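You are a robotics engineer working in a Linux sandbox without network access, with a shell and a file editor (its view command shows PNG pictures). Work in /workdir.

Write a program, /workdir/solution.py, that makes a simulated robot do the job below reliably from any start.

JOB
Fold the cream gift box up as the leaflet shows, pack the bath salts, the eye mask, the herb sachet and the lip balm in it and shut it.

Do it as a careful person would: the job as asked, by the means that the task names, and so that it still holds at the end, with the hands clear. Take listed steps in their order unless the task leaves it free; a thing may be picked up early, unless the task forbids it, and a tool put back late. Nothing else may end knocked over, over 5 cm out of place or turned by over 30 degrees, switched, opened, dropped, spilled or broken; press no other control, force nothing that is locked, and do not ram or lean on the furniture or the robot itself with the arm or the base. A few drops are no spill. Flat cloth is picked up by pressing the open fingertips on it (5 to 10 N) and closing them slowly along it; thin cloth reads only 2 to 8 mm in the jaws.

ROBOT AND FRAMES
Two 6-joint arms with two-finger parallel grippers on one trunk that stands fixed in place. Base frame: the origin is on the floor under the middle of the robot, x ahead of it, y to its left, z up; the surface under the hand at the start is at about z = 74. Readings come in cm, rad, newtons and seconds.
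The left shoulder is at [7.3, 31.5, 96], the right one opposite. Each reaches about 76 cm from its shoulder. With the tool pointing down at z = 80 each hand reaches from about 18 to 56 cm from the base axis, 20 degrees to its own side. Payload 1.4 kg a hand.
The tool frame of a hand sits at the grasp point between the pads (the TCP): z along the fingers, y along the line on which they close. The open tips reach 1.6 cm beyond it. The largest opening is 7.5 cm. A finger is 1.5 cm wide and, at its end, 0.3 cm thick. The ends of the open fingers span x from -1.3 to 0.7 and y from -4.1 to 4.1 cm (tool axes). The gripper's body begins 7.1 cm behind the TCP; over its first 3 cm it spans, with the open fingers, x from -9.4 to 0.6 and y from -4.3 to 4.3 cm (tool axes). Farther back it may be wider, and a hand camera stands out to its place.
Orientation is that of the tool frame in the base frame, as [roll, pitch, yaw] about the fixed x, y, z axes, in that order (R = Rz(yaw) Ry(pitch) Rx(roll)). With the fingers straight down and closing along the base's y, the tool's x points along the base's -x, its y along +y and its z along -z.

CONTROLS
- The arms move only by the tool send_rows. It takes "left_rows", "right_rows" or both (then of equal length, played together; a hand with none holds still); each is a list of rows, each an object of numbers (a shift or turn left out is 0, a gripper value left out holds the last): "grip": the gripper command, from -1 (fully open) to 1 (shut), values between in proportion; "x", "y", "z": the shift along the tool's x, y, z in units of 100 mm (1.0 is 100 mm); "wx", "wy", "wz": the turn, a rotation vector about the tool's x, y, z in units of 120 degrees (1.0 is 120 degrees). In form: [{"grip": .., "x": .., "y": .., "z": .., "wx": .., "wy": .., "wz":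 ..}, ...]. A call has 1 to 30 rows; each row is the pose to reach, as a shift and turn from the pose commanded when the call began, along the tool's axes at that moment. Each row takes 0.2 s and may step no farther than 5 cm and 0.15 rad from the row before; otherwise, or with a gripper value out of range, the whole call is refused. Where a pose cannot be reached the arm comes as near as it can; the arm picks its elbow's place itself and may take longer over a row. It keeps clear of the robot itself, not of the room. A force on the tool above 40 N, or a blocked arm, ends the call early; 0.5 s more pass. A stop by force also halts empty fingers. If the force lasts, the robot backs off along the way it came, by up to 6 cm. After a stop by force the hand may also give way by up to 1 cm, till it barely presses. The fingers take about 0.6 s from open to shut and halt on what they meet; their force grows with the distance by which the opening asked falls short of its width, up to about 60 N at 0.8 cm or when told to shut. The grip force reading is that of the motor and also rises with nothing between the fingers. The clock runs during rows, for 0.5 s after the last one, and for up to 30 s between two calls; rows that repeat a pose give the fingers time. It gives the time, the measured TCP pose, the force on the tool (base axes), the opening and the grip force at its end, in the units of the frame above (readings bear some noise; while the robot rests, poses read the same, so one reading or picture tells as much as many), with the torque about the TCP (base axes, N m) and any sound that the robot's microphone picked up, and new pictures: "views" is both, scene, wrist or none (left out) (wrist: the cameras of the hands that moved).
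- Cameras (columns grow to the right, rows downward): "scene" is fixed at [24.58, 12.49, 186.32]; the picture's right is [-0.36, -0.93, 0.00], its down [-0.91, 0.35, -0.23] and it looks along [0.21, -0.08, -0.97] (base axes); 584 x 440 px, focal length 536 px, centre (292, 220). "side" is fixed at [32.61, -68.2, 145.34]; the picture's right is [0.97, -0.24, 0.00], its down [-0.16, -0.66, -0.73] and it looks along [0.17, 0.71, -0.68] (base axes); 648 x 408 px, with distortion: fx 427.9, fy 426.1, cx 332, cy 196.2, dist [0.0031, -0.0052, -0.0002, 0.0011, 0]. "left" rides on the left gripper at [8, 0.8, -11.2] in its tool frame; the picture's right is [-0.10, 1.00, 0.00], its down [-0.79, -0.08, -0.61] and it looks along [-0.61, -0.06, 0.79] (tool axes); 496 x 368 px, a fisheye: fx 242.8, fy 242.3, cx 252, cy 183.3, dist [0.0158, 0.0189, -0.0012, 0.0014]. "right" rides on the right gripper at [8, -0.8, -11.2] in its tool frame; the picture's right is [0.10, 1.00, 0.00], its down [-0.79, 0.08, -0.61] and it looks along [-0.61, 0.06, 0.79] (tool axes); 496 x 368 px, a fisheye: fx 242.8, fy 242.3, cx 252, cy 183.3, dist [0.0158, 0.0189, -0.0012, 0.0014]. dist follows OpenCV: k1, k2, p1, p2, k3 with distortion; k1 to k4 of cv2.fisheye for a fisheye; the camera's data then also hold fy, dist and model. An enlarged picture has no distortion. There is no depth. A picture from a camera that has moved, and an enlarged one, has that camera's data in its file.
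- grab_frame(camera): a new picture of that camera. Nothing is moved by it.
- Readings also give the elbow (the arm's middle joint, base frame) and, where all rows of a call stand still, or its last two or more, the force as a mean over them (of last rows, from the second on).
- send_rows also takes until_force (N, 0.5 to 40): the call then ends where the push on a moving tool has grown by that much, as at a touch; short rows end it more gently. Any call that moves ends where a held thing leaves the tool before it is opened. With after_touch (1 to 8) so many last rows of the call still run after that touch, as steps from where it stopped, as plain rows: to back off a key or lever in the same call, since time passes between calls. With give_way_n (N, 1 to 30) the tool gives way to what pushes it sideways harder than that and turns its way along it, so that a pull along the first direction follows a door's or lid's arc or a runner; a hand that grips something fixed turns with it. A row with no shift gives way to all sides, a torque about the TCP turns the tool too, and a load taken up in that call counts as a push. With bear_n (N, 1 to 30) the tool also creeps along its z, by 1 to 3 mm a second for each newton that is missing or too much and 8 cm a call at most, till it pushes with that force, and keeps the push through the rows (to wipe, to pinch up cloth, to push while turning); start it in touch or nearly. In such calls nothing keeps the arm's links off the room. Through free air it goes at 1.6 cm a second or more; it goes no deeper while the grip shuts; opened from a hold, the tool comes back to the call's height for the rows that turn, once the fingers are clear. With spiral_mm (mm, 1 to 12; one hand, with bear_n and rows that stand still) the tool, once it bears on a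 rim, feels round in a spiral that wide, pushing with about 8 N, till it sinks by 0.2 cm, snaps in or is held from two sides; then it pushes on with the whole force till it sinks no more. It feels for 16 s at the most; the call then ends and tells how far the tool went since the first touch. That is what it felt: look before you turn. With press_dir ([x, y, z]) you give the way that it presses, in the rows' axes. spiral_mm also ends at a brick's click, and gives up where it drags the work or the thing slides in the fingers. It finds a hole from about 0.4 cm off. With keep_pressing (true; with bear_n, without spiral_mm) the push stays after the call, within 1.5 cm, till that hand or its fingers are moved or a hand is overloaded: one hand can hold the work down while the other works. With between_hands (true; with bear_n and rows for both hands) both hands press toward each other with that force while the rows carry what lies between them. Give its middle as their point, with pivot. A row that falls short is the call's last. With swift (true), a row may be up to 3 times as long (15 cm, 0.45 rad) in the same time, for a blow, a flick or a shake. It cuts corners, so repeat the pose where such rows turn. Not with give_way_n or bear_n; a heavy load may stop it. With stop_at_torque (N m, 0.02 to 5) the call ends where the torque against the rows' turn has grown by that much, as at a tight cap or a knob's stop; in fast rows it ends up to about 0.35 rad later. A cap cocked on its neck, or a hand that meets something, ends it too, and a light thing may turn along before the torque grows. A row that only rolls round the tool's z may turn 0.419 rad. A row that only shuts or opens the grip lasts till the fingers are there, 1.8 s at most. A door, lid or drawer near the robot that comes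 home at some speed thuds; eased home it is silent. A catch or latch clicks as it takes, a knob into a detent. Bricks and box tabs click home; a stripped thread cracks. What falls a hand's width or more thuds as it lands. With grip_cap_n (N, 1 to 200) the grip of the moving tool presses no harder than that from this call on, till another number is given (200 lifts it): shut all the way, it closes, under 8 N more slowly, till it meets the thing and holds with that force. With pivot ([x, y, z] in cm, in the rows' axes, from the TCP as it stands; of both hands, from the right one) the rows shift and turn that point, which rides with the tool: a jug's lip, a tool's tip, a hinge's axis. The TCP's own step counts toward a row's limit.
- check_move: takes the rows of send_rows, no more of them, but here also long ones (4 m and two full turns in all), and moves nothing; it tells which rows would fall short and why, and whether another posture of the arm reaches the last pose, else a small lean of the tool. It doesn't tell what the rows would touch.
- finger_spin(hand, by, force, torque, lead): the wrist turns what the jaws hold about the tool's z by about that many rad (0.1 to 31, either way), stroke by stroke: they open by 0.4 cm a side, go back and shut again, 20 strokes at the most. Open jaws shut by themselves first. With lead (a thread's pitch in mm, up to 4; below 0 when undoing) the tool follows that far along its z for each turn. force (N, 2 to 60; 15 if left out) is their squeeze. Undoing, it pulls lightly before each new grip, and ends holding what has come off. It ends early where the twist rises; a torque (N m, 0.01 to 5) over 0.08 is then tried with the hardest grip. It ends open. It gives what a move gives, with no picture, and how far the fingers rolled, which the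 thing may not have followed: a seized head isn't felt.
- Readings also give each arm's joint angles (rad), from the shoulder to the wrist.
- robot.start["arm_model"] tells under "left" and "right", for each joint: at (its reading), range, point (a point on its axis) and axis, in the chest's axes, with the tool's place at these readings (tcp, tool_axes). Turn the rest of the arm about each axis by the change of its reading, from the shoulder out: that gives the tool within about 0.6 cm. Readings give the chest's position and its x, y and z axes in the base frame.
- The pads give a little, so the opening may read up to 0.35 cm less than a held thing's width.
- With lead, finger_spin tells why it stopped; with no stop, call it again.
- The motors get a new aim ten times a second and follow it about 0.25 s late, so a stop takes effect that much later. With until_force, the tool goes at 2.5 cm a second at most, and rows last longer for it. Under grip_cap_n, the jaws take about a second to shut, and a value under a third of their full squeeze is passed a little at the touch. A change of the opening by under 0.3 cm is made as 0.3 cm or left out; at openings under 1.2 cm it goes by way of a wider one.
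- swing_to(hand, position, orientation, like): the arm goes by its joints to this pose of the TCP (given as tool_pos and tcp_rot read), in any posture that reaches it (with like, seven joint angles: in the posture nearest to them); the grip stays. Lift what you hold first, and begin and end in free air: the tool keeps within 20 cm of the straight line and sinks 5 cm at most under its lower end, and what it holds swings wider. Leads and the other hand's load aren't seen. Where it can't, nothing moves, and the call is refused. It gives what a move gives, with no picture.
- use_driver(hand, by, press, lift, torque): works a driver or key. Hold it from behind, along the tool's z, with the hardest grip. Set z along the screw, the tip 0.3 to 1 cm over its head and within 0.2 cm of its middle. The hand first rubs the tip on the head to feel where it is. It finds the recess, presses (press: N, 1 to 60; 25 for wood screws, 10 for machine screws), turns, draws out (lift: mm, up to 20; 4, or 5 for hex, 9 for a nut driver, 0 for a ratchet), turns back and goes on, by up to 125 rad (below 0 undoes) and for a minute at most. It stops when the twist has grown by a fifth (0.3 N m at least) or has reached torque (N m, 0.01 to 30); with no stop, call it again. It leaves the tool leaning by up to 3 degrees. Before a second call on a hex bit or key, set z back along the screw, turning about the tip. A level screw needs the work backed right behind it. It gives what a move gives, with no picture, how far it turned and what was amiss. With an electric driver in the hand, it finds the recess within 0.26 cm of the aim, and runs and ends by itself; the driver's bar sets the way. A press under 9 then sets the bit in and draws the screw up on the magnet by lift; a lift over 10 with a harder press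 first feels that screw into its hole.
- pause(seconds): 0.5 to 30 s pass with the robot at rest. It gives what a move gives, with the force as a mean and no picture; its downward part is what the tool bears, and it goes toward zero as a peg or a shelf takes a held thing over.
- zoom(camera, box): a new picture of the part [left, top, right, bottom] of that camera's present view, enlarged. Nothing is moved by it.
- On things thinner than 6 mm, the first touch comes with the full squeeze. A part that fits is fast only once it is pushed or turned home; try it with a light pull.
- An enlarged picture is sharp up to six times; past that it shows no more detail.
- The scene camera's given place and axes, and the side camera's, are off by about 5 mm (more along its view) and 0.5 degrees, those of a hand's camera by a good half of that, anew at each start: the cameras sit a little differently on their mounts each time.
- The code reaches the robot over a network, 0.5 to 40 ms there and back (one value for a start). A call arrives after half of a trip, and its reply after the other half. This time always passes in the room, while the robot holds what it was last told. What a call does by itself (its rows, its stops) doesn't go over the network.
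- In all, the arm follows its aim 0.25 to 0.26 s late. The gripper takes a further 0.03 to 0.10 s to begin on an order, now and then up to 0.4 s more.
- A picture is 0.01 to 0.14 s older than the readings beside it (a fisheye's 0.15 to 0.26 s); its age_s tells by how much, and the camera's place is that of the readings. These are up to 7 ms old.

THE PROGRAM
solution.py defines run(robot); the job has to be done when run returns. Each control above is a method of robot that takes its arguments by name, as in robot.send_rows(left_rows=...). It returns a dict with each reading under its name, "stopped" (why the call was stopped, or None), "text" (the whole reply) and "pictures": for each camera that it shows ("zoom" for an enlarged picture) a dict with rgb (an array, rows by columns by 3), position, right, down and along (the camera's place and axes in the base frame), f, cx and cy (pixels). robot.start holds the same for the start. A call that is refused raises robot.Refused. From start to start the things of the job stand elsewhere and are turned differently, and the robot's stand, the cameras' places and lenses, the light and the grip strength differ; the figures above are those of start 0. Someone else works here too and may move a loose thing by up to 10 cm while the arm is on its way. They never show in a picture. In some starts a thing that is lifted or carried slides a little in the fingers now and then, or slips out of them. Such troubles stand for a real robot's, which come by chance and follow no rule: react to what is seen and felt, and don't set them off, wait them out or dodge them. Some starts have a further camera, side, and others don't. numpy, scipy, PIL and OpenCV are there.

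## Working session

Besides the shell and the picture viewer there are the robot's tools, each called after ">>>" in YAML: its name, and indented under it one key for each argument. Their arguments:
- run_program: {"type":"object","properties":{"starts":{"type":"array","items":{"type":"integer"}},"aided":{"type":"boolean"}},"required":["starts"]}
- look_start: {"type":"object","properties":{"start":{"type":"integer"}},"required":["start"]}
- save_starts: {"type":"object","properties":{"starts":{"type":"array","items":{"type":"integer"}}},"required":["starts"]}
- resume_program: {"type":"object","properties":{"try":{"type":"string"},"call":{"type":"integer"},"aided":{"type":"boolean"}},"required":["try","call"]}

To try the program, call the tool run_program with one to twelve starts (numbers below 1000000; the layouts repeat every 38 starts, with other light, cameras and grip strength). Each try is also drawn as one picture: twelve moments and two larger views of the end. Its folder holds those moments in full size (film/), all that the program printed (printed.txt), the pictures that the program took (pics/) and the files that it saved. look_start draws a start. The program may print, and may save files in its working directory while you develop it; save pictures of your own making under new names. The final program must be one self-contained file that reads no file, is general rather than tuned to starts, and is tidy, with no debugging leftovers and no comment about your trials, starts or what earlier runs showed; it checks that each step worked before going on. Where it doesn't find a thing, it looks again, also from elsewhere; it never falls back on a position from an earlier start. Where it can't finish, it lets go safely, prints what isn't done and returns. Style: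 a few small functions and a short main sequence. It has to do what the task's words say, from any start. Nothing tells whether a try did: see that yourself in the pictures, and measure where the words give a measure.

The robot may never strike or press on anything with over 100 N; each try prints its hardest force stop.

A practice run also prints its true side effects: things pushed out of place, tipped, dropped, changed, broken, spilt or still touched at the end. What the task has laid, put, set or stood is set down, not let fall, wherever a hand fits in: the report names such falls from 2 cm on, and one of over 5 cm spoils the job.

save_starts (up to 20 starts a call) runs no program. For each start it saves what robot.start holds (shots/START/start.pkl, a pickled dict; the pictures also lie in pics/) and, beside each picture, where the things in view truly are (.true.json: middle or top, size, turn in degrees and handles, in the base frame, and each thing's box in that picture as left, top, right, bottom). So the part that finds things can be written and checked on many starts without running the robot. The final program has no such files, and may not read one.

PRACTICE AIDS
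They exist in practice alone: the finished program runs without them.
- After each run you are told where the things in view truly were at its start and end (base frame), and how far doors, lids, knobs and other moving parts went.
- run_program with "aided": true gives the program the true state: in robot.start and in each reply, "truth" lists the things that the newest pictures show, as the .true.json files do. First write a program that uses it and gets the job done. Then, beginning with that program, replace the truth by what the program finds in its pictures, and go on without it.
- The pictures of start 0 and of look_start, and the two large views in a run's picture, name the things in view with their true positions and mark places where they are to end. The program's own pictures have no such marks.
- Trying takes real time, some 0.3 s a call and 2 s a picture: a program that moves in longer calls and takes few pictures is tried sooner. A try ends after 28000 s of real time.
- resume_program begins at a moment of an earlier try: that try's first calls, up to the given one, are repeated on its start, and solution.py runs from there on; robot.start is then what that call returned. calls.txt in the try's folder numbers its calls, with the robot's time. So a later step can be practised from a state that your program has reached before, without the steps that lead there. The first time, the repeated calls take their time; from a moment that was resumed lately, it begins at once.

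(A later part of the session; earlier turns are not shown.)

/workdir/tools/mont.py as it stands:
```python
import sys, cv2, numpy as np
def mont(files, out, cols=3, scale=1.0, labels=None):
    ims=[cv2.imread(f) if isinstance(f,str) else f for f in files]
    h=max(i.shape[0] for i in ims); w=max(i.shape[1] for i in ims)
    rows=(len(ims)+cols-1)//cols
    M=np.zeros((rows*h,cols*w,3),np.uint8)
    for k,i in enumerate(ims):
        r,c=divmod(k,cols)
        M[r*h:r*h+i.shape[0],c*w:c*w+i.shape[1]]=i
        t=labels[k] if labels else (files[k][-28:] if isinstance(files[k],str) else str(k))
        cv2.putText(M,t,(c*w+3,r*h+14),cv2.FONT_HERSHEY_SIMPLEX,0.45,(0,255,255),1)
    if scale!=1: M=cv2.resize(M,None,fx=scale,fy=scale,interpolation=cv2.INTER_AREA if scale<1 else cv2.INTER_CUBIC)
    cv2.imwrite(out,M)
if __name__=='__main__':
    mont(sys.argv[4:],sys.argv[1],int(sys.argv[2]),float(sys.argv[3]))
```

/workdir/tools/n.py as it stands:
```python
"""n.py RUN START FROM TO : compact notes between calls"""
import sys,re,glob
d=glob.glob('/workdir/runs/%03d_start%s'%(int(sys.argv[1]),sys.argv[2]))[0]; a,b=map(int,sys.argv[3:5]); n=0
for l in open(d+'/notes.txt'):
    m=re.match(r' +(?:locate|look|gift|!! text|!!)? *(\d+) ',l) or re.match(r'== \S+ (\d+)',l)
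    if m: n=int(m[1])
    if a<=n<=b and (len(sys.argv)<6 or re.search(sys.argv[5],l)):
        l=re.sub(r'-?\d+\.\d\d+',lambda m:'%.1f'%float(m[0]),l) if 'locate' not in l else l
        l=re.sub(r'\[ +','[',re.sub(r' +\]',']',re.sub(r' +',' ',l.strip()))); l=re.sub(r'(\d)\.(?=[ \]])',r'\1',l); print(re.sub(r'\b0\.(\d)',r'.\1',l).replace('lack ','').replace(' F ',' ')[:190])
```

View /tmp/m.png

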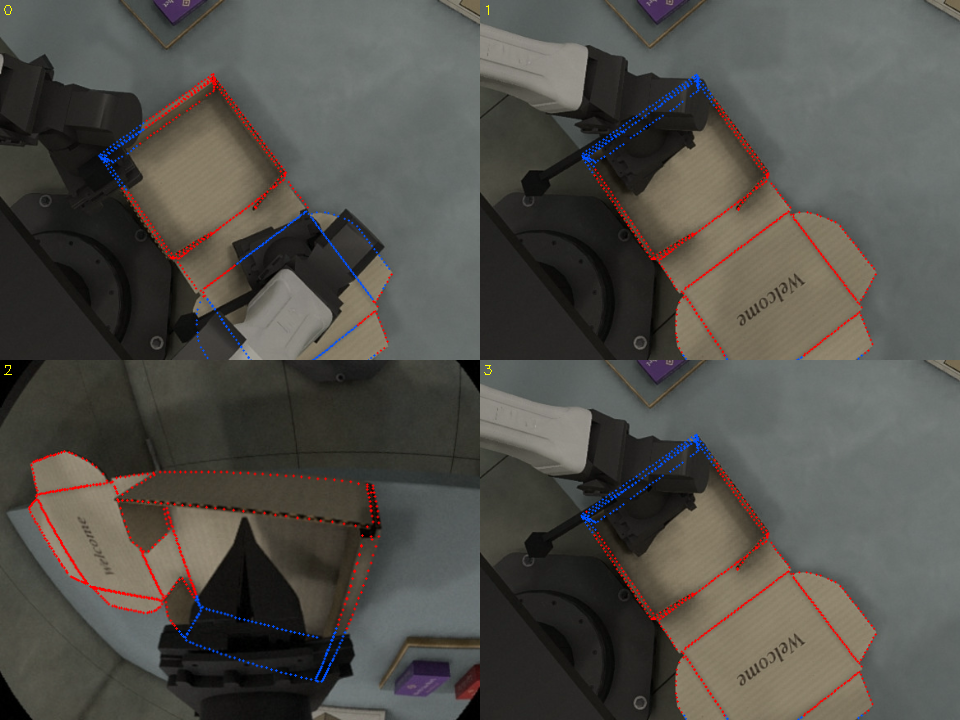

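```bash
cd /workdir; python3 tools/n.py 84 40 408 445 | tail -6; echo; python3 tools/n.py 84 38 408 475 'plan|^ +4' | tail -8; echo;  python3 tools/n.py 84 49 376 440 'plan|^ +[34]' | tail -8; echo; python3 tools/n.py 84 57 372 436 'plan|^ +[34]' | tail -8; cat tools/dry.py
```

```text
slid True [37 -8 73.9 175.0] [37.7 -8.2 73.9 174.8]
plan 3.4 at [37.7 -8.2 174.8] left ('side+', -3, -30, 1, 33) pin [0 9.9] [.1 .6 .8] [1 -.2 -0] 1.8s
locate 427 [.5, .9] moved .3 right [-.1 -.31 .15] off -.1 -.9 -1.6 top=75(80) s-=95(89)
locate 433 [.66, .52] moved .4 left [-.59 .08 .07] off -.4 -.8 -1.1 top=75(80) s-=94(89)
439 88>89 0>-0 [8.7 -3.1 1.7] [.0 -.1 .0] [0 0 0]
441 88>89 33>32 [8.6 -.6 7.8] [.1 .1 -.3] [0 0 0]

plan 2.9 at [36.5 -11.7 174.8] right ('side-', -3, -15, 1, 42) pin [-2.5 9.9] [.6 .1 .8] [.5 .8 -.5] 1.5s
439 90>89 0>0 [-8.3 -2.1 .7] [-.4 -.3 1.1] [0 0 0]
441 90>90 42>42 [-8.6 1.2 7.2] [-.0 .1 1.1] [0 0 0]
plan 1.2 at [36.4 -11.9 174.3] right (1, 30, -3, -15) pin [3 -2.5] [-0 -.4 .9] [-.7 -.7 -.3] 4.2s
466 16>nan -1>2 29>27 [-1.8 28 7.0] [-.6 -.0 -.6] [0 0 0]
468 22>nan 66>56 12>21 [-2.0 13.5 18.6] [-.4 -.8 -.4] [0 0 0]
470 88>nan 18>34 0>4 [-2.0 4.4 20.6] [-.5 -.8 .1] [0 0 0]
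plan 1.3 at [42 -9 140.0] right (15, 20) pin [5.5 -2.5] [.1 -.2 1.0] [1 -.2 -.1] .6s

plan 2.9 at [36.6 -8.2 174.6] left ('side+', -3, -30, 1, 33) pin [-0 9.9] [.1 .5 .9] [1 -.2 -0] 1.6s
405 89>89 0>-0 [8.7 -3.0 1.7] [.0 -.2 .0] [0 0 0]
407 89>89 33>33 [8.6 -.6 7.6] [.1 .1 -.1] [0 0 0]
plan 1.3 at [36.5 -8.1 174.8] right (1, 30, -3, -15) pin [3 -2.5] [-0 -.4 .9] [-.7 -.6 -.3] 4.2s
431 13>nan -2>2 29>28 [-1.9 28.5 6.0] [-.6 -.1 -.8] [0 0 0]
433 22>nan 66>65 12>18 [-2.3 13.2 18.5] [-.2 -.5 -.3] [0 0 0]
435 88>nan 18>37 0>4 [-2.1 4.5 20.8] [-.4 -.9 -.1] [0 0 0]
plan 1.3 at [36.6 -8.3 174.9] right (42, 27) pin stay .2s

plan 2.7 at [37.0 -8.0 175.1] right ('side-', -3, -15, 1, 42) pin [-2.5 9.9] [.6 .1 .8] [.5 .8 -.5] 1.7s
404 89>89 0>0 [-8.7 -2.4 1.7] [.1 -.1 .1] [0 0 0]
406 89>89 42>41 [-8.9 1.6 8.2] [.2 -.2 .1] [0 0 0]
plan 1.2 at [37.2 -7.9 174.9] right (1, 30, 0, -15) pin [5.5 2.5] [-.0 -.5 .9] [1 -0 -0] 3.9s
427 12>15 3>2 28>26 [.7 27.8 6.6] [-.2 .2 -.3] [0 0 0]
429 22>36 66>48 12>18 [.6 13.4 18.5] [-.0 -.7 -.2] [0 0 0]
431 88>86 18>19 0>4 [.7 4.5 20.1] [-.1 -.9 .6] [0 0 0]
plan 1.5 at [37.1 -8.3 175.2] right (42, 27) pin stay .2s
import os,sys,json,pickle,glob
sys.path.insert(0,'/workdir/tools')
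from fake import Fake
from mont import mont
for _f in os.environ.get('MODS','kin model cam est see arm body plan watch fold place pack').split()+['dev']:
    exec(compile(open(f'/workdir/src/{_f}.py').read(),f'/workdir/src/{_f}.py','exec'),globals())
STATE='dry'
Arm.q=property(lambda s: s.wanted if hasattr(s,'wanted') else joints_for(s.hand,s.read_pose))
```

```bash
cd /workdir; python3 tools/n.py 84 56 319 440 | cut -c1-150
```

```text
locate 319 [.99, .85] moved .1 left [.19 .04 -.13] off -.9 -.2 -.4
locate 319 [.98, .85] moved .0 left [.02 -0 -0] off -.9 -.2 -.4
look 319 expected f=45 | off -.9 -.2 -.4 f=47(46)
== up 319 t=573
== real 763 cpu 101 [38.2 -8.2 190.6] off -.9 -.2 -.4 | fE+=88 s+=79 f=46 top=1 inner=1 bE+=87 fE-=86 s-=82 bE-=79
plan 3.0 at [38.2 -8.2 190.6] right (-1, -2, 30, 35, 112) pin stay 1.6s
locate 325 [.99, .81] moved .0 right [-.06 .26 -.49] off -.9 -.2 -.3
331 47>49 1>4 10>4 | s 79 82 e 88 86 w .2 [-1.7 -12.3 5.5] [-.1 -.3 .1] [0 0 0]
333 35>46 10>11 112>101 | s 79 82 e 88 86 w .2 [-1.7 -11.4 4.8] [-.2 .5 -.7] [0 0 0]
locate 338 [.98, .44] moved .6 right [.44 .08 -.02] off -1.0 -.3 .0 f=92(44)
locate 338 [.99, .5] moved .0 right [.02 -.02 -.01] off -1.0 -.3 .0 f=40(44) top=50(1)
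look 338 expected f=42 top=2 inner=58 | off -1.0 -.3 .0 f=40(44) top=50(1) inner=56(58)
plan .8 at [38.7 -8.1 191.0] left (-6.3, -1, 25) pin [0 2.5] [.3 .2 .9] [.6 -.8 -0] .4s
locate 341 [.97, .48] moved .1 right [-.32 .01 .2] off -.9 -.3 .0 top=45(1) inner=50(58)
locate 348 [.94, .52] moved .1 left [-.26 .13 .18] off -.9 -.3 .1 f=48(43) top=45(1) inner=50(57)
350 48>42 45>1 50>57 | s 79 82 e 88 86 w 4.3 [6.3 -12.5 5.5] [-.0 .1 .0] [-.2 1.1 -0]
351 58>48 45>2 52>65 | s 79 82 e 88 86 w 4.3 [6.1 -10.0 5.4] [.2 -.2 .0] [-0 -1 .3]
352 67>53 46>2 54>68 | s 78 82 e 96 86 w 4.3 [6.2 -9.3 5.2] [.1 .1 -.1] [-0 -1.6 .6]
353 76>52 47>2 56>72 | s 82 82 e 98 86 w 4.4 [6.2 -9.1 4.9] [.1 .9 -.2] [-0 -0 3.9]
354 76>52 47>2 56>72 | s 82 82 e 98 86 w 4.4 [6.2 -9.1 4.9] [.1 .9 -.2] [-0 -2.3 4.5]
355 78>53 36>2 66>72 | s 82 82 e 100 86 w 4.4 [6.2 -9.1 4.9] [.1 1.1 -.2] [-0 -4 5.1]
356 78>56 36>2 66>69 | s 80 82 e 89 86 w 4.4 [6.2 -8.9 5.1] [.1 .9 -.4] [-0 -5.7 5.4]
357 80>62 26>2 76>63 | s 80 82 e 89 86 w 4.4 [6.2 -8.3 5.4] [.1 .6 -.6] [0 -6.5 6.1]
358 83>63 15>2 85>63 | s 80 82 e 89 86 w 4.4 [6.2 -8.2 5.4] [.1 .8 -.6] [0 -6.4 7.3]
359 83>64 15>2 85>63 | s 80 82 e 89 86 w 4.4 [6.2 -8.2 5.5] [.1 .8 -.6] [0 -6.8 8.1]
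360 85>65 5>2 95>63 | s 80 82 e 89 86 w 4.4 [6.2 -8.1 5.4] [.1 .9 -.6] [-0 -7.1 8.8]
361 85>66 5>2 95>63 | s 80 82 e 89 86 w 4.4 [6.2 -8.0 5.5] [.1 .9 -.6] [-0 -7.6 9.3]
362 85>67 6>2 100>64 | s 80 82 e 89 86 w 4.4 [6.2 -7.9 5.4] [.1 .6 -.8] [-0 -7.8 10.2]
363 85>67 6>2 100>65 | s 80 82 e 89 86 w 4.3 [6.2 -8.0 5.4] [.1 .7 -.7] [-0 -7.5 10.8]
364 85>43 8>4 104>95 | s 80 82 e 82 86 w 4.3 [6.3 -9.9 3.7] [.0 2.5 .8] [-0 -7.3 11.8]
365 85>44 8>4 104>93 | s 80 82 e 82 86 w 4.3 [6.2 -9.7 3.8] [.1 2.3 .7] [-0 -8.5 10.3]
366 85>50 14>4 108>89 | s 80 82 e 82 86 w 4.3 [6.2 -9.4 4.2] [.1 1.9 -.0] [0 -9.4 9.9]
367 85>55 14>4 108>84 | s 80 82 e 82 86 w 4.3 [6.3 -9.0 4.5] [.0 1.5 -.3] [0 -10 9.1]
368 85>71 19>3 112>69 | s 79 82 e 85 86 w 4.3 [6.2 -7.6 5.2] [.1 .0 -1.4] [-0 -10.4 9.7]
369 85>67 19>3 112>74 | s 79 82 e 85 86 w 4.3 [6.2 -7.9 5.0] [.1 .3 -1.2] [0 -7.9 12.1]
370 85>41 24>7 117>105 | s 79 82 e 77 86 w 4.3 [6.2 -10.1 3.1] [.1 2.4 .4] [0 -6.7 14.4]
371 85>41 24>7 117>105 | s 79 82 e 78 86 w 4.3 [6.3 -10.1 3.2] [.0 2.3 .3] [-0 -8 12.7]
372 85>43 30>7 121>105 | s 79 82 e 81 86 w 4.3 [6.3 -10.0 3.2] [.0 2.1 .0] [-0 -9 11.7]
373 85>45 30>7 121>105 | s 79 82 e 82 86 w 4.3 [6.3 -9.9 3.3] [.0 1.9 -.1] [-0 -9.8 10.8]
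375 90>44 77>6 102>108 90>82 90>86 88>81 88>82 | s 81 82 e 82 86 w 4.3 [6.2 -9.8 3.2] [.1 2.3 -.8] [-.6 3.6 23.8]
376 90>43 77>5 102>108 90>81 90>86 88>81 88>82 | s 81 82 e 81 86 w 4.3 [6.2 -9.8 3.2] [.1 2.3 -.8] [-.2 3.1 23.7]
377 90>43 77>5 102>109 90>81 90>86 88>81 88>82 | s 81 82 e 81 86 w 4.3 [6.2 -9.8 3.2] [.1 2.4 -.8] [-.2 4.1 23.8]
378 90>43 77>5 102>109 90>81 90>86 88>82 88>82 | s 82 82 e 81 86 w 4.3 [6.2 -9.8 3.2] [.1 2.4 -.8] [.2 4.1 23.3]
379 90>43 77>5 102>109 90>80 90>86 88>82 88>82 | s 82 82 e 80 86 w 4.3 [6.2 -9.8 3.1] [.1 2.4 -.8] [-.2 4.3 25.2]
380 90>43 77>5 102>109 90>80 90>86 88>82 88>82 | s 82 82 e 80 86 w 4.3 [6.2 -9.8 3.1] [.1 2.4 -.8] [-.6 4.3 24.9]
381 90>42 77>5 102>110 90>80 90>86 88>83 88>82 | s 83 82 e 80 86 w 4.2 [6.2 -9.8 3.1] [.1 2.4 -.7] [-3.9 5.3 26.5]
382 90>42 77>5 102>110 90>79 90>86 88>83 88>82 | s 83 82 e 79 86 w 4.2 [6.2 -9.9 3.1] [.1 2.4 -.7] [-1.1 4.2 27.1]
383 90>42 77>5 102>110 90>79 90>86 88>83 88>82 | s 83 82 e 79 86 w 4.2 [6.2 -10.0 3.1] [.1 2.5 -.7] [-.2 3.4 27]
384 90>42 77>5 102>110 90>79 90>86 88>83 88>82 | s 83 82 e 79 86 w 4.2 [6.2 -10.0 3.1] [.1 2.5 -.7] [-.7 3.8 27.1]
385 90>42 77>5 102>110 90>79 90>86 88>83 88>82 | s 83 82 e 79 86 w 4.2 [6.3 -10.0 3.0] [.0 2.5 -.7] [2.1 .9 28.1]
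386 90>42 77>5 102>110 90>79 90>86 88>83 88>82 | s 83 82 e 79 86 w 4.2 [6.3 -10.0 3.0] [.0 2.5 -.7] [2.6 1.3 27.6]
387 90>42 77>5 102>110 90>79 90>86 88>83 88>82 | s 83 82 e 79 86 w 4.2 [6.3 -10.0 3.0] [.0 2.5 -.7] [2.6 .6 27.6]
388 90>42 77>5 102>110 90>79 90>86 88>83 88>82 | s 83 82 e 79 86 w 4.2 [6.3 -10.0 3.0] [.0 2.5 -.7] [2 1.4 27.5]
locate 392 [.89, .68] moved .1 left [.14 -.25 -.3] off -.9 -.3 .3 fE+=91(85) f=27(46) top=81(1) inner=32(65)
locate 392 [.88, .11, .88, .11] moved .0 left [.01 -.01 -.02] off -.9 -.3 .3 fE+=91(85) f=60(46) top=41(1) inner=16(65)
look 392 expected f=60 top=30 inner=70 | off -.9 -.3 .3 fE+=91(85) f=60(46) top=41(1) inner=16(65)
plan -.4 at [38.8 -8.1 191.3] left (-5, -1, 25) pin stay .1s
locate 396 [.94, .46] moved .0 left [-.12 .22 .21] off -.9 -.3 .3 fE+=91(85) f=60(41) top=41(2) inner=16(71)
398 60>38 41>1 16>65 | s 80 82 e 85 86 w 4.1 [4.9 -12.4 6.9] [.1 .0 -.1] [-.1 1 .1]
399 68>39 42>2 19>68 | s 80 82 e 85 86 w 4.2 [4.6 -9.9 6.7] [.4 -.3 -.1] [0 -.7 .3]
400 76>43 43>4 22>90 | s 80 82 e 85 86 w 4.2 [4.9 -9.2 6.2] [.1 .3 -.0] [-0 -.7 .5]
401 77>46 33>5 36>90 | s 80 82 e 85 86 w 3.6 [5.0 -9.2 6.3] [.1 .9 -.1] [-0 -.7 1.4]
402 78>56 23>4 50>79 | s 80 82 e 85 86 w 3.6 [4.9 -8.5 7.1] [.1 .5 -1.0] [-0 -.7 3.3]
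403 80>63 13>4 64>74 | s 80 82 e 85 86 w 3.6 [4.8 -8.0 7.5] [.2 .1 -1.6] [-0 -1 3.3]
404 81>70 3>3 78>67 | s 80 82 e 85 86 w 3.6 [4.9 -7.5 7.8] [.1 -.2 -2.2] [0 -1.2 2.7]
405 88>81 4>2 79>60 | s 80 82 e 88 88 w 3.5 [4.9 -6.3 8.0] [.1 -.5 -2.7] [0 -1.5 2.4]
406 86>82 4>2 87>62 | s 80 82 e 88 88 w 3.4 [4.9 -6.0 7.9] [.1 -.9 -2.8] [0 -1.6 2]
407 85>45 5>7 95>107 | s 80 82 e 88 86 w 3.4 [5.0 -8.8 5.8] [-.0 1.6 -.9] [0 -.8 4.3]
408 85>45 5>7 95>108 | s 80 82 e 88 86 w 3.4 [5.0 -8.7 5.8] [-.0 1.6 -.9] [0 -3.2 5.9]
409 85>47 6>7 100>108 | s 80 82 e 91 87 w 3.4 [5.0 -8.6 5.7] [-.1 1.3 -1.1] [-0 -5 7.7]
410 85>47 6>7 100>108 | s 81 82 e 92 87 w 3.4 [5.0 -8.5 5.7] [-.1 1.3 -1.1] [-0 -6 9]
411 85>50 8>7 104>108 | s 81 82 e 96 91 w 3.4 [5.1 -8.3 5.8] [-.1 .9 -1.3] [-0 -6.8 10.6]
412 85>50 8>7 104>108 | s 81 82 e 96 91 w 3.4 [5.1 -8.3 5.8] [-.1 .9 -1.3] [-0 -6.7 11.9]
413 85>47 14>7 108>109 | s 82 83 e 93 88 w 3.4 [5.1 -8.5 5.5] [-.1 1 -1.4] [0 -6.7 13.5]
414 85>17 14>8 108>122 | s 87 83 e 77 82 w 3.8 [5.2 -10.0 3.4] [-.2 2.5 .8] [-0 -6.8 14.2]
415 85>14 19>8 112>122 | s 88 83 e 74 82 w 3.6 [5.2 -10.2 3.2] [-.2 2.6 .6] [-0 -8.1 12.9]
416 85>14 19>8 112>122 | s 88 83 e 74 82 w 3.6 [5.2 -10.2 3.1] [-.2 2.6 .7] [-0 -9.1 11.5]
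417 85>17 24>8 117>122 | s 88 83 e 76 82 w 3.6 [5.2 -10.1 3.2] [-.2 2.3 .3] [-0 -9.8 11]
418 85>17 24>8 117>123 | s 88 83 e 77 82 w 3.6 [5.2 -10.1 3.2] [-.2 2.3 .3] [0 -10.3 10.2]
419 85>26 30>10 121>150 | s 82 83 e 88 88 w 3.5 [5.3 -8.2 2.9] [-.3 .3 .4] [-0 -10.8 9.8]
421 90>19 77>5 102>137 90>96 90>91 88>79 88>92 | s 79 92 e 96 91 w .6 [5.8 -7.1 1.8] [-.8 -.3 .6] [-5.7 1.1 18.4]
422 90>7 77>4 102>134 90>89 90>91 88>79 88>92 | s 79 92 e 89 91 w 1.6 [5.8 -7.5 1.7] [-.8 .0 .7] [1.2 -2.4 17.8]
423 90>15 77>6 102>136 90>92 90>89 88>79 88>92 | s 79 92 e 92 89 w .7 [5.8 -7.3 1.7] [-.8 -.1 .7] [-3.7 -.1 18.8]
424 90>6 77>5 102>134 90>89 90>89 88>79 88>92 | s 79 92 e 89 89 w 1.6 [5.8 -7.6 1.8] [-.8 .2 .6] [-.8 .7 19.4]
425 90>14 77>6 102>136 90>90 90>89 88>79 88>92 | s 79 92 e 90 89 w .7 [5.8 -7.4 1.7] [-.8 -.1 .7] [-3 -.3 19.2]
426 90>6 77>5 102>133 90>89 90>89 88>79 88>92 | s 79 92 e 89 89 w 1.6 [5.8 -7.7 1.7] [-.8 .2 .7] [1.9 -2 19.5]
427 90>12 77>6 102>135 90>90 90>88 88>79 88>92 | s 79 92 e 90 88 w .6 [5.9 -7.5 1.6] [-.9 .1 .8] [3.6 -4.8 19.6]
428 90>4 77>4 102>133 90>89 90>88 88>79 88>92 | s 79 92 e 89 88 w 1.6 [5.8 -7.8 1.8] [-.8 .3 .6] [-.7 -1.4 20.5]
429 90>11 77>6 102>135 90>90 90>87 88>79 88>92 | s 79 92 e 90 87 w .7 [5.8 -7.5 1.6] [-.8 .1 .7] [1.4 -4.4 20.6]
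430 90>4 77>5 102>132 90>89 90>87 88>79 88>92 | s 79 92 e 89 87 w 1.6 [5.8 -7.8 1.7] [-.8 .4 .7] [.1 -.2 21.3]
431 90>10 77>6 102>134 90>90 90>88 88>79 88>92 | s 79 92 e 90 88 w .7 [5.8 -7.5 1.6] [-.8 .0 .8] [2.1 -4.1 21.4]
432 90>2 77>4 102>132 90>89 90>88 88>79 88>92 | s 79 92 e 89 88 w 1.6 [5.8 -7.9 1.6] [-.8 .4 .8] [1.8 -2.5 22.2]
433 90>8 77>6 102>134 90>89 90>88 88>79 88>92 | s 79 92 e 89 88 w .7 [5.8 -7.5 1.6] [-.8 .1 .8] [-1.1 -2.1 21.1]
434 90>1 77>4 102>131 90>89 90>88 88>79 88>92 | s 79 92 e 89 88 w 1.6 [5.8 -7.9 1.6] [-.8 .4 .8] [-.7 -1 22.1]
locate 438 [.9, .16, .93, .17] moved .2 left [.06 .08 -.07] off -1.0 -.3 -.3 f=60(14) top=30(1) inner=70(78)
locate 438 [.99, .0, .99, .0] moved .0 left [-.01 .03 -.04] off -1.0 -.2 -.3 f=39(14) top=30(1) inner=29(78)
look 438 expected f=60 top=30 inner=70 | off -1.0 -.2 -.3 f=39(14) top=30(1) inner=29(78)
plan -.2 at [38.8 -8.0 191.7] left (-4, -1, 25) pin stay .1s
```

```bash
cd /workdir; cat tools/v1.py; python3 tools/views.py 84:56:337,338 84:40:565,566 2>&1 | tail
```

```text
"""replays the stored looks"""
exec(open('/workdir/tools/views.py').read())
from multiprocessing import Pool
import io,contextlib
exec(os.environ.get('P',''))
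def one(d):
    global box_view,hand_view
    w,V=opened(d[5:8],d.split('start')[1]); out=[]; N={v['n']:v for v in V}
    for n in map(int,re.findall(r'  look (\d+) expected \S+=',open(d+'/notes.txt').read())):
        vs=[N[n-1],N[n]] if N[n]['hand'] else [N[n]]; views=[restore(w,v) for v in vs]; true=w.robot.angles(vs[-1]['T']); e=w.expected
        box_view=lambda w:views[0]; hand_view=lambda w,a:views[1]; old=w.belief.angles
        with contextlib.redirect_stdout(io.StringIO()): look(w,views[-1].arm)
        now=w.belief.angles; names=[k for k in true if k in e or abs(now[k]-old[k])>4]; err=max(abs(now[k]-true[k]) for k in names)
        out.append((err,f"{d[5:8]}:{d.split('start')[1]}:{n} "+' '.join(f"{brief({k:1})[:-2]}={now[k]:.0f}({true[k]:.0f})" for k in names)))
    return out
if __name__=='__main__':
    R=sum(Pool(2).map(one,[d for r in sys.argv[1:] for d in glob.glob('runs/%03d_start'%int(r.split(':')[0])+(r.split(':')+['*'])[1])],1),[])
    print(' | '.join(l for e,l in R if e>float(os.environ.get('TH',4))))
    print(len(R),np.percentile([e for e,_ in R],[50,75,90,100]))
```

View /tmp/m.png

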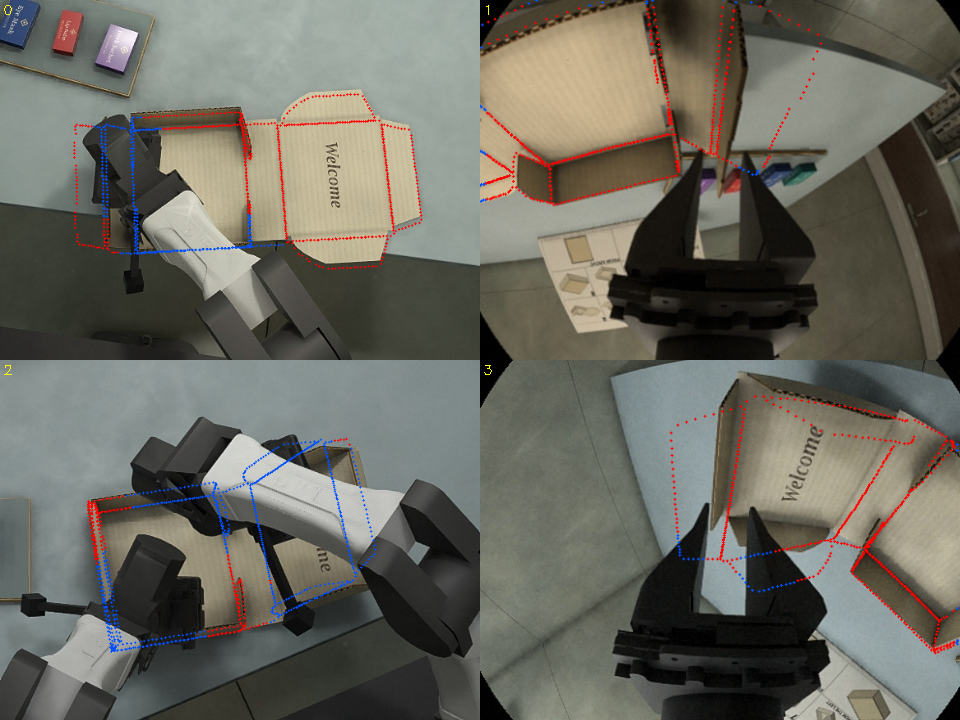

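```bash
cd /workdir; python3 tools/n.py 84 49 653 711 | cut -c1-150; echo; python3 tools/n.py 84 57 895 949 | cut -c1-150
```

```text
locate 653 [.86, .84] moved .0 left [.14 .14 -.44] off .1 -.4 -.5 top=56(81) inner=103(98) fE-=86(90) bE+=83(87)
gift 653 lip balm left 1.1 [.0 -.5 0 -1.3]
room lip balm 1.6 [-3.8 -2.6 1.4] true [-3.9 -2.7 1.3] 0
== pack 653 t=1143
== real 1486 cpu 179 [37.3 -10.2 179.5] off .1 -.4 -.5 top=56(81) inner=103(98) fE-=86(90) bE+=83(87) | fE+=90 f=90 top=81 inner=98 s+=89 fE-=90 bE+=8
plan 3.8 at [37.3 -10.2 179.5] right (0, 1, 12) pin [2 -8.5] [.6 -.7 .5] [.8 .5 -.3] .9s
locate 657 [.84, .12, .84, .12] moved .0 left [.1 -.01 -.02] off .1 -.3 -.5 top=56(81) fE-=86(90) bE+=82(87)
locate 661 [.71, .81] moved .0 right [.2 .04 .34] off .1 -.3 -.5 top=55(81) inner=103(98) bE+=82(87)
663 19>nan 28>31 81>78 [-0 17.7 9.9] [0 -.1 -.1] [0 0 0]
664 23>nan 30>33 81>78 [-.0 16.3 11.3] [.0 .1 -.3] [0 -.4 .2]
665 27>nan 32>36 81>78 [.0 15.0 12.2] [-.0 .1 -.1] [0 -.9 .4]
666 31>nan 33>39 81>78 [.0 13.5 13.2] [-.0 .1 -.2] [0 -.8 .5]
667 35>nan 35>44 81>78 [.1 12.0 14.0] [-.1 .2 -.2] [-0 -.9 .7]
668 39>nan 36>47 81>78 [.2 10.7 14.5] [-.2 .1 -.1] [-0 -1.1 .8]
669 43>nan 38>47 81>78 [.2 9.5 14.9] [-.2 .1 -.1] [-0 -.9 1]
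670 47>nan 40>49 81>78 [.3 8.2 15.3] [-.3 .1 -.2] [-0 -.9 1.1]
671 51>nan 41>54 81>78 [.3 7.1 15.0] [-.3 -.0 .3] [-0 -1.1 1.2]
672 55>nan 43>54 81>78 [.3 5.6 15.3] [-.3 .2 .1] [-0 0 1.3]
673 58>nan 44>54 81>78 [.3 4.6 15.3] [-.3 .1 .1] [0 .3 1.3]
674 62>nan 45>55 81>78 [.3 3.7 15.1] [-.3 -0 .0] [0 .3 1.3]
675 65>nan 46>57 81>78 [.3 2.6 14.8] [-.3 .1 .1] [0 .3 1.3]
676 69>nan 48>58 81>78 [.3 1.5 14.6] [-.3 .0 .1] [0 .5 1.3]
677 72>nan 49>60 81>78 [.3 .5 14.2] [-.3 .0 .1] [-0 .5 1.3]
678 76>nan 50>60 81>78 [.2 .1 13.9] [-.2 -.6 -.1] [-0 .6 1.4]
679 79>nan 51>60 81>78 [.3 -.2 13.7] [-.3 -1.3 -.3] [-0 1.3 2.7]
680 79>nan 51>60 81>78 [.3 -.6 13.8] [-.3 -.9 -.5] [-0 2.2 5.1]
681 81>nan 55>59 81>78 [.6 -.9 13.4] [-.6 -1.5 -.8] [-0 2.7 6.9]
682 81>nan 55>59 81>78 [.7 -1.1 13.3] [-.7 -1.3 -.8] [-0 2.9 8.5]
683 83>nan 59>57 81>78 [.7 -2.2 12.9] [-.7 -1 -1.2] [0 3.8 9.7]
684 83>nan 59>57 81>78 [.7 -2.4 12.9] [-.7 -.8 -1.2] [0 2.9 10.8]
685 84>nan 62>57 81>78 [.8 -2.6 12.6] [-.8 -1.3 -1.8] [0 2.8 11.7]
686 84>nan 62>57 81>78 [.8 -2.9 12.5] [-.8 -1.1 -1.7] [-0 2.3 12.3]
687 86>nan 66>77 81>74 [2.0 -7.4 7.5] [-2.0 2.8 2.4] [-0 2.7 12.9]
688 86>nan 66>77 81>74 [1.6 -7.0 7.5] [-1.6 2.3 2.3] [0 -1 10.4]
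689 88>nan 70>80 81>70 [1.3 -5.8 6.8] [-1.3 .6 1.9] [0 -2.6 9]
Taking it up again: the lid catches on the walls
locate 699 [.55] moved 1.2 off .0 -.4 -.5 top=55(81) inner=103(98) fE-=86(90) bE+=83(90) flap=94(59) lid=59(83) bE-=83(90)
locate 699 [.81] moved .0 off .0 -.4 -.6 top=57(81) inner=103(98) bE+=84(90) bE-=83(90)
look 699 expected b=87 lid=94 flap=85 | off .0 -.4 -.6 top=57(81) inner=103(98) bE+=84(90) b=89(90) flap=58(59) lid=83(83) bE-=83(90)
Taking it up again: the hands find no room for it
locate 705 [.81] moved .0 off .0 -.4 -.6 top=56(81) inner=103(98) bE+=84(90) bE-=84(90)
look 705 expected | off .0 -.4 -.6 top=56(81) inner=103(98) bE+=84(90) bE-=84(90)
Taking it up again: the hands find no room for it
locate 711 [.8] moved .1 off .0 -.5 -.6 top=56(81) inner=103(98) bE+=85(90) bE-=85(90)
look 711 expected | off .0 -.5 -.6 top=56(81) inner=103(98) bE+=85(90) bE-=85(90)
TROUBLE the hands find no room for it
== trouble 711 t=1272
== real 2217 cpu 567 [36.6 -9.9 177.4] off .0 -.5 -.6 top=56(81) inner=103(98) bE+=85(90) bE-=85(90) | fE+=90 f=90 top=81 inner=98 s+=91 fE-=90 bE+=90

locate 897 [.52, .62] moved .4 left [-.24 .5 .18] off -1.9 -1.1 -1.6 fE+=85(90) top=72(82) inner=102(97) bE+=90(85) fE-=84(90) lid=26(21)
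locate 901 [.48, .86] moved .0 right [.19 .37 .21] off -1.9 -1.1 -1.7 fE+=85(90) top=72(82) inner=102(97) bE+=90(85) fE-=84(90) wing+=89(84) lid=26(21
903 15>nan 26>21 77>78 [-2.0 19.0 8.2] [.0 -.1 -.2] [0 0 0]
904 18>nan 27>22 77>78 [-1.8 17.9 9.3] [-.2 .0 .0] [0 -.4 .1]
905 22>nan 29>23 77>78 [-1.7 16.8 10.5] [-.3 .1 -.0] [0 -.2 .3]
906 26>nan 31>25 77>78 [-1.7 15.6 11.6] [-.3 .1 -.1] [0 -.1 .4]
907 29>nan 32>26 77>78 [-1.8 14.3 12.6] [-.2 .1 -.1] [0 -.2 .5]
908 33>nan 34>28 77>78 [-1.8 12.9 13.4] [-.2 .2 -.1] [0 -.1 .5]
909 37>nan 35>30 77>78 [-1.8 11.6 14.1] [-.2 .1 -.1] [0 -.2 .6]
910 40>nan 37>31 77>78 [-1.8 10.4 14.6] [-.2 .1 -.1] [-0 -.2 .7]
911 44>nan 38>32 77>78 [-1.8 9.2 14.8] [-.2 .2 .0] [-0 -.3 .8]
912 48>nan 40>34 77>78 [-1.9 8.0 15.2] [-.1 .2 -.0] [-0 -0 .9]
913 51>nan 41>36 77>78 [-1.9 6.8 15.4] [-.1 .2 -0] [-0 -.1 1]
914 55>nan 43>38 77>78 [-1.9 5.6 15.4] [-.1 .2 .1] [-0 -.1 1.1]
915 58>nan 44>38 77>78 [-1.9 4.5 15.3] [-.1 .2 .1] [0 .1 1.1]
916 62>nan 45>38 77>78 [-2.0 3.5 15.2] [-.0 .2 -.0] [0 .1 1.2]
917 65>nan 46>39 77>78 [-2.1 2.4 15.0] [.1 .2 -.0] [-0 -.1 1.2]
918 69>nan 48>42 77>78 [-2.1 1.4 14.6] [.1 .1 .1] [0 -.3 1.3]
919 72>nan 49>43 77>78 [-2.2 .3 14.2] [.2 .2 .1] [0 -.1 1.4]
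920 76>nan 50>44 77>78 [-2.0 -.5 13.8] [.0 .0 .1] [0 -.2 1.5]
921 79>nan 51>44 77>78 [-1.9 -1.6 13.3] [-.1 .1 .1] [-0 0 1.5]
922 81>nan 55>45 77>78 [-1.9 -2.5 12.6] [-.1 .2 -.1] [0 -0 1.8]
923 83>nan 59>47 77>78 [-1.6 -3.2 11.6] [-.4 .0 .2] [-0 -.4 2.2]
924 84>nan 62>53 77>78 [-1.6 -3.9 10.6] [-.4 -.1 .2] [-0 -.1 2.4]
925 86>nan 66>59 77>78 [-1.6 -4.6 9.5] [-.4 -.1 .3] [0 .4 2.7]
926 88>nan 70>66 77>78 [-1.6 -5.3 8.5] [-.4 .0 .2] [0 .8 2.9]
927 90>nan 81>79 112>92 [-1.7 -5.9 8.8] [-.3 .6 -.1] [.1]
Taking it up again: the jaws miss the tuck flap
locate 937 [.34, .26] moved 1.7 off -.4 -1.8 -2.4 fE+=85(90) top=72(82) inner=102(97) bE+=91(86) b=58(45) fE-=84(90) lid=825(43) flap=85(78)
locate 937 [.5, .48] moved .7 off -.5 -1.1 -2.7 fE+=85(90) f=81(90) top=72(82) inner=102(97) bE+=90(86) b=33(45) wing+=75(85) lid=58(43) flap=72(78) w
look 937 expected b=87 lid=94 flap=85 | off -.5 -1.1 -2.7 fE+=85(90) f=81(90) top=72(82) inner=102(97) bE+=90(86) b=33(45) wing+=75(85) lid=58(43) fla
plan 4.9 at [38 -17 200.0] right (2, 1, 12) pin [-2 -8.5] [-.6 -.7 .5] [.8 -.5 .3] 3.0s
plan 8.7 at [38 -21 185.0] right (0, 1, 0) pin [2 -8.5] [.6 -.7 .5] [.8 .5 -.3] 2.5s
plan 4.5 at [38 -17 215.0] right (0, 1, 24) pin [-2 -8.5] [-.6 -.7 .5] [.8 -.5 .3] 3.9s
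plan 3.8 at [35 -17 185.0] right (-2, 1, 0) pin [2 -8.5] [-0 -.8 .5] [-1 0 0] 2.5s
plan 4.1 at [38 -21 170.0] right (-2, 1, 0) pin [2 -8.5] [.6 -.7 .5] [.8 .5 -.3] 2.6s
plan 5.9 at [38 -21 200.0] right (2, 1, 12) pin [-2 -8.5] [-.6 -.7 .5] [.8 -.5 .3] 3.6s
plan 3.8 at [41 -21 185.0] right (-2, 1, 12) pin [2 -8.5] [.3 -.8 .5] [-.9 -.3 .2] 2.6s
[25.0 -43.0 94.0] margin [2.2 1.4 1.0 .3 1.5 .9] panel flap ball 14 10.7 table 17.0 things 39.7 trunk 12.6 other [np.float64(46.8)]
[47.1 -15.6 79.6] margin [2.8 1.3 1.0 .5 1.5 .3] panel wing- ball 14 .9 table 6.8 things 10.9 trunk 27.8 other [np.float64(43.9)]
[25.0 -43.0 94.0] margin [2.2 1.4 1.0 .3 1.5 .9] panel flap ball 14 10.7 table 17.0 things 39.7 trunk 12.6 other [np.float64(46.8)]
[47.1 -15.6 79.6] margin [2.8 1.3 1.0 .5 1.5 .3] panel wing- ball 14 .9 table 6.8 things 10.9 trunk 27.8 other [np.float64(43.9)]
Taking it up again: the right arm finds no clear way
locate 943 [.46, .46] moved .2 off -.5 -.9 -2.6 fE+=85(90) f=81(90) top=72(82) inner=102(97) bE+=90(86) b=34(45) wing+=77(85) lid=56(43) flap=71(78) w
locate 943 [.5, .49] moved .1 off -.5 -1.0 -2.6 fE+=85(90) top=72(82) inner=102(97) bE+=90(86) b=35(45) wing+=78(85) lid=55(43) flap=71(78) wing-=36(8
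look 943 expected | off -.5 -1.0 -2.6 fE+=85(90) top=72(82) inner=102(97) bE+=90(86) b=35(45) wing+=78(85) lid=55(43) flap=71(78) wing-=36(89)
plan 9.2 at [38 -17 215.0] right (0, 1, 24) pin [-2 -8.5] [-.6 -.7 .5] [.8 -.5 .3] 3.1s
plan 8.6 at [35 -17 185.0] right (-2, 1, 0) pin [2 -8.5] [-0 -.8 .5] [-1 0 0] 1.7s
plan 4.4 at [38 -21 170.0] right (-2, 1, 0) pin [2 -8.5] [.6 -.7 .5] [.8 .5 -.3] 1.2s
plan 5.1 at [38 -17 230.0] right (2, 1, 24) pin [0 -8.5] [-.6 -.7 .5] [.8 -.5 .3] 4.0s
plan 4.4 at [35 -17 170.0] right (-2, 1, 0) pin [2 -8.5] [.6 -.7 .5] [.8 .5 -.3] 1.4s
[25.2 -43.0 93.8] margin [2.2 1.4 1.0 .3 1.5 .9] panel lid ball 14 10.4 table 17.0 things 39.4 trunk 12.6 other [np.float64(46.9)]
[47.1 -15.5 79.6] margin [2.8 1.3 1.0 .5 1.5 .3] panel wing- ball 14 .9 table 6.8 things 10.9 trunk 27.7 other [np.float64(43.6)]
[25.2 -43.0 93.8] margin [2.2 1.4 1.0 .3 1.5 .9] panel lid ball 14 10.4 table 17.0 things 39.4 trunk 12.6 other [np.float64(46.9)]
[47.1 -15.5 79.6] margin [2.8 1.3 1.0 .5 1.5 .3] panel wing- ball 14 .9 table 6.8 things 10.9 trunk 27.7 other [np.float64(43.6)]
Taking it up again: the right arm finds no clear way
locate 949 [.52, .52] moved .1 off -.5 -1.0 -2.5 fE+=85(90) top=72(82) inner=102(97) bE+=90(86) b=39(45) wing+=79(85) lid=50(43) flap=70(78) wing-=50(
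locate 949 [.57] moved .2 off -.6 -.8 -2.5 fE+=85(90) top=72(82) inner=102(97) bE+=90(86) b=41(45) wing+=80(85) lid=47(43) flap=70(78) wing-=51(89)
look 949 expected | off -.6 -.8 -2.5 fE+=85(90) top=72(82) inner=102(97) bE+=90(86) b=41(45) wing+=80(85) lid=47(43) flap=70(78) wing-=51(89)
plan 9.3 at [38 -17 215.0] right (0, 1, 24) pin [-2 -8.5] [-.6 -.7 .5] [.8 -.5 .3] 2.2s
plan 9.1 at [35 -17 185.0] right (-2, 1, 0) pin [2 -8.5] [-0 -.8 .5] [-1 0 0] 1.6s
plan 4.4 at [38 -21 170.0] right (-2, 1, 0) pin [2 -8.5] [.6 -.7 .5] [.8 .5 -.3] 1.7s
plan 5.1 at [38 -17 230.0] right (2, 1, 24) pin [0 -8.5] [-.6 -.7 .5] [.8 -.5 .3] 3.6s
plan 4.4 at [35 -17 170.0] right (-2, 1, 0) pin [2 -8.5] [.6 -.7 .5] [.8 .5 -.3] 1.4s
[25.1 -43.0 93.8] margin [2.2 1.4 1.0 .3 1.5 .9] panel flap ball 14 10.2 table 17.0 things 39.4 trunk 12.6 other [np.float64(46.9)]
[47.1 -15.3 79.6] margin [2.8 1.3 1.0 .5 1.5 .3] panel wing- ball 14 .0 table 6.8 things 11.0 trunk 27.7 other [np.float64(43.4)]
[25.1 -43.0 93.8] margin [2.2 1.4 1.0 .3 1.5 .9] panel flap ball 14 10.2 table 17.0 things 39.4 trunk 12.6 other [np.float64(46.9)]
[47.1 -15.3 79.6] margin [2.8 1.3 1.0 .5 1.5 .3] panel wing- ball 14 .0 table 6.8 things 11.0 trunk 27.7 other [np.float64(43.4)]
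TROUBLE the right arm finds no clear way
== trouble 949 t=1637
== real 2134 cpu 357 [38.1 -16.9 184.5] off -.6 -.8 -2.5 fE+=85(90) top=72(82) inner=102(97) bE+=90(86) b=41(45) wing+=80(85) lid=47(43) flap=70(78) w
```

```bash
cd /workdir; python3 tools/views.py 84:57:896c,901c,937c 2>&1 | tail; ls runs/084_start57/film runs/084_start57 | head -40
```

```text
runs/084_start57:
calls.txt
film
film.png
log.pkl
notes.txt
pics
printed.txt
solution.py

runs/084_start57/film:
00_0s.png
01_81s.png
02_163s.png
03_331s.png
04_650s.png
05_907s.png
06_1103s.png
07_1197s.png
08_1299s.png
09_1345s.png
10_1402s.png
11_1637s.png
```

View /tmp/m.png

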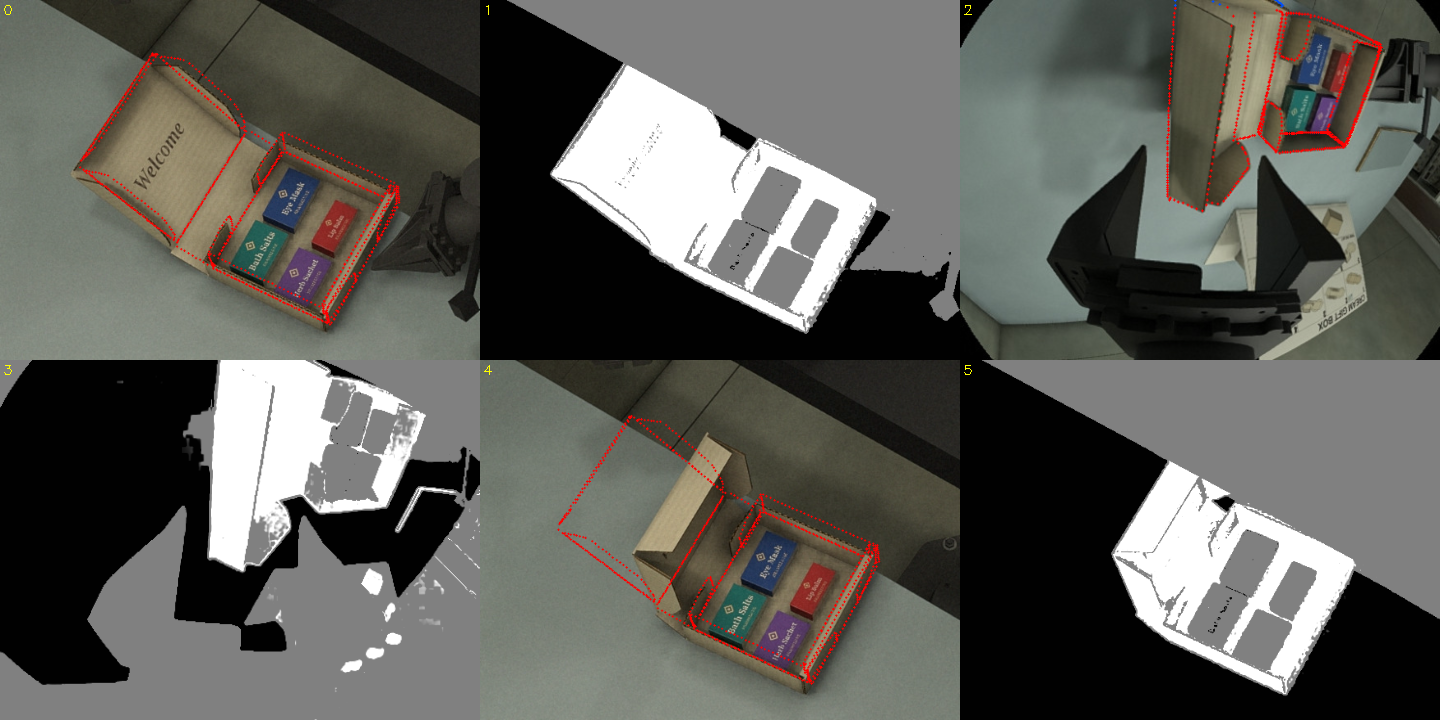

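```bash
cd /workdir; python3 tools/n.py 84 57 0 900 'locate|==' | sed -E 's/locate //; s/ [a-zA-Z+-]+=[-0-9]+\([-0-9]+\)//g; s/moved //; s/off //; s/(l|r)(eft|ight) \[[^]]*\]/\1/' | grep -v real | awk '{printf "%s | ", $0} END {print ""}' | cut -c1-7000
```

```text
== survey 0 t=0 | 6 [.98, .92] 1.2 l 1.6 -.0 .4 | 10 [.98, .92] .1 l 1.7 -.1 .5 | 14 [.98, .93] .1 l 1.6 .0 .4 | 19 [.98, .93] 1.2 r .7 -.6 -.1 | 23 [.98, .95] .3 r .4 -.6 -.4 | 27 [.98, 1.0] .2 r .2 -.5 -.6 | == ready 34 t=55 | 37 [.98, .94] .1 r .1 -.6 -.6 | 47 [.99, .98] 2.9 r .0 -.4 -1.1 | 50 [.99, .94] .1 r -.0 -.4 -1.1 | 57 [1.0, .76] .0 l .0 -.4 -1.1 | 77 [1.0, .66] .2 l -.0 -.6 -.9 | 102 [.97, .84] .1 l -.0 -.5 -1.0 | 102 [.98, .86] .0 l -.0 -.5 -1.0 | 108 [.99, .97] .0 l -.0 -.5 -1.1 | 115 [.99, .9] .1 r -.0 -.5 -1.2 | 142 [.98, .72] .1 r .0 -.4 -1.2 | 142 [.98, .7] .0 r .0 -.4 -1.2 | == sides 142 t=206 | 148 [.99, .94] .1 l .1 -.4 -1.4 | 154 [.93, .61] .3 r -.2 -.3 -1.6 | 166 [.95, .68] .7 r -.1 -.4 -2.3 | 166 [.95, .69] .0 r -.1 -.4 -2.2 | 172 [.99, .98] .0 l -.1 -.4 -2.2 | 178 [.94, .61] .1 r -.1 -.4 -2.2 | 192 [.89, .91] .1 r -.2 -.5 -1.4 | 192 [.89, .91] .0 r -.2 -.5 -1.4 | 198 [.99, .99] .1 r -.3 -.5 -1.4 | 204 [.97, .72] .0 l -.3 -.6 -1.5 | 218 [.96, .44] 1.1 l -.3 -.4 -2.3 | 218 [.96, .76] .0 l -.3 -.4 -2.3 | 224 [.99, .88] .1 l -.3 -.4 -2.2 | 230 [1.0, .73] .3 r -.6 -.6 -2.5 | 243 [1.0, .65] .4 r -.5 -.6 -2.1 | 243 [1.0, .65] .0 r -.5 -.6 -2.1 | == ears 243 t=407 | 249 [.99, .96] .0 l -.5 -.6 -2.1 | 255 [.91, .71] .1 r -.5 -.6 -2.2 | 271 [.93, .55] .4 r -.5 -.6 -2.3 | 271 [.94, .47] .0 r -.5 -.6 -2.2 | 275 [.95, .92] .1 r -.5 -.6 -2.1 | 282 [.97, .79] .0 l -.5 -.6 -2.1 | 298 [.98, .85] .0 l -.5 -.7 -2.1 | 298 [.98, .83] .0 l -.5 -.7 -2.1 | == up 298 t=500 | 304 [.95, .87] .0 r -.5 -.7 -2.1 |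 317 [.82, .37] .3 r -.5 -.7 -2.0 | 317 [.89, .68] .0 r -.5 -.7 -2.1 | 320 [.85, .65] .0 r -.5 -.7 -2.2 | 327 [.87, .7] .1 l -.5 -.7 -2.4 | 371 [.81, .94] .1 l -.4 -.6 -2.0 | == front 371 t=603 | 378 [.84, .8] .0 r -.4 -.7 -2.0 | 388 [.52, .95] .2 r -.2 -.7 -1.9 | 392 [.72, .83] .1 l -.2 -.8 -1.8 | 398 [.52, .8] .1 r -.2 -.7 -1.8 | 414 [.51, .81] .4 r -.2 -.7 -2.2 | 414 [.5, .82] .0 r -.2 -.7 -2.1 | 418 [.78, .47] .1 l -.2 -.7 -2.0 | 424 [.73, .77] .2 r -.3 -.8 -1.9 | 436 [.77, .73] .1 r -.3 -1.0 -1.9 | 436 [.77, .74] .0 r -.3 -1.0 -1.8 | == back 436 t=731 | 440 [.74, .37] .0 r -.4 -1.0 -1.8 | 451 [.74, .81] .1 r -.3 -1.0 -1.9 | 451 [.73, .8] .0 r -.3 -1.0 -1.9 | 457 [.44, .92] .1 r -.3 -.9 -2.0 | 467 [.88, .92] .3 r -.4 -1.2 -2.5 | 471 [.9, .95] .1 l -.4 -1.2 -2.4 | 477 [.86, .67] .0 r -.4 -1.2 -2.3 | 489 [.85, .6] .2 r -.3 -1.2 -1.9 | 489 [.84, .8] .0 r -.3 -1.2 -1.9 | 495 [.89, .74] .1 r -.4 -1.2 -2.0 | 505 [.55, .76] 1.3 r -1.3 -.8 -1.8 | 505 [.53, .68] .0 r -1.3 -.8 -1.8 | 509 [.58, .73] .0 l -1.3 -.8 -1.8 | 515 [.61, .72] .1 r -1.4 -.9 -1.8 | 526 [.68, .64] .3 r -1.4 -.9 -1.6 | 526 [.67, .99] .0 r -1.4 -.9 -1.6 | == lid 526 t=964 | 545 [.68, .83] .0 l -1.4 -.9 -1.6 | 559 [.7, .94] .0 l -1.4 -.9 -1.6 | 574 [.68, .61] .0 l -1.4 -.9 -1.6 | 588 [.68, .65] .0 l -1.4 -.9 -1.6 | 798 [.62] .0 -1.4 -.9 -1.6 | 835 [.66, .86] .0 l -1.4 -.9 -1.7 | 847 [.67, .94] .0 l -1.4 -.9 -1.6 | 865 [.67, .71] .1 l -1.3 -.9 -1.7 | 879 [.64, .68] .0 l -1.3 -.9 -1.7 | == pack 879 t=1475 | 883 [.3, .95] .2 r -1.2 -.9 -1.9 | 893 [.41, .67, .39, .7] 1.5 r -1.6 -1.1 -2.2 | 897 [.52, .62] .4 l -1.9 -1.1 -1.6 | 
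```

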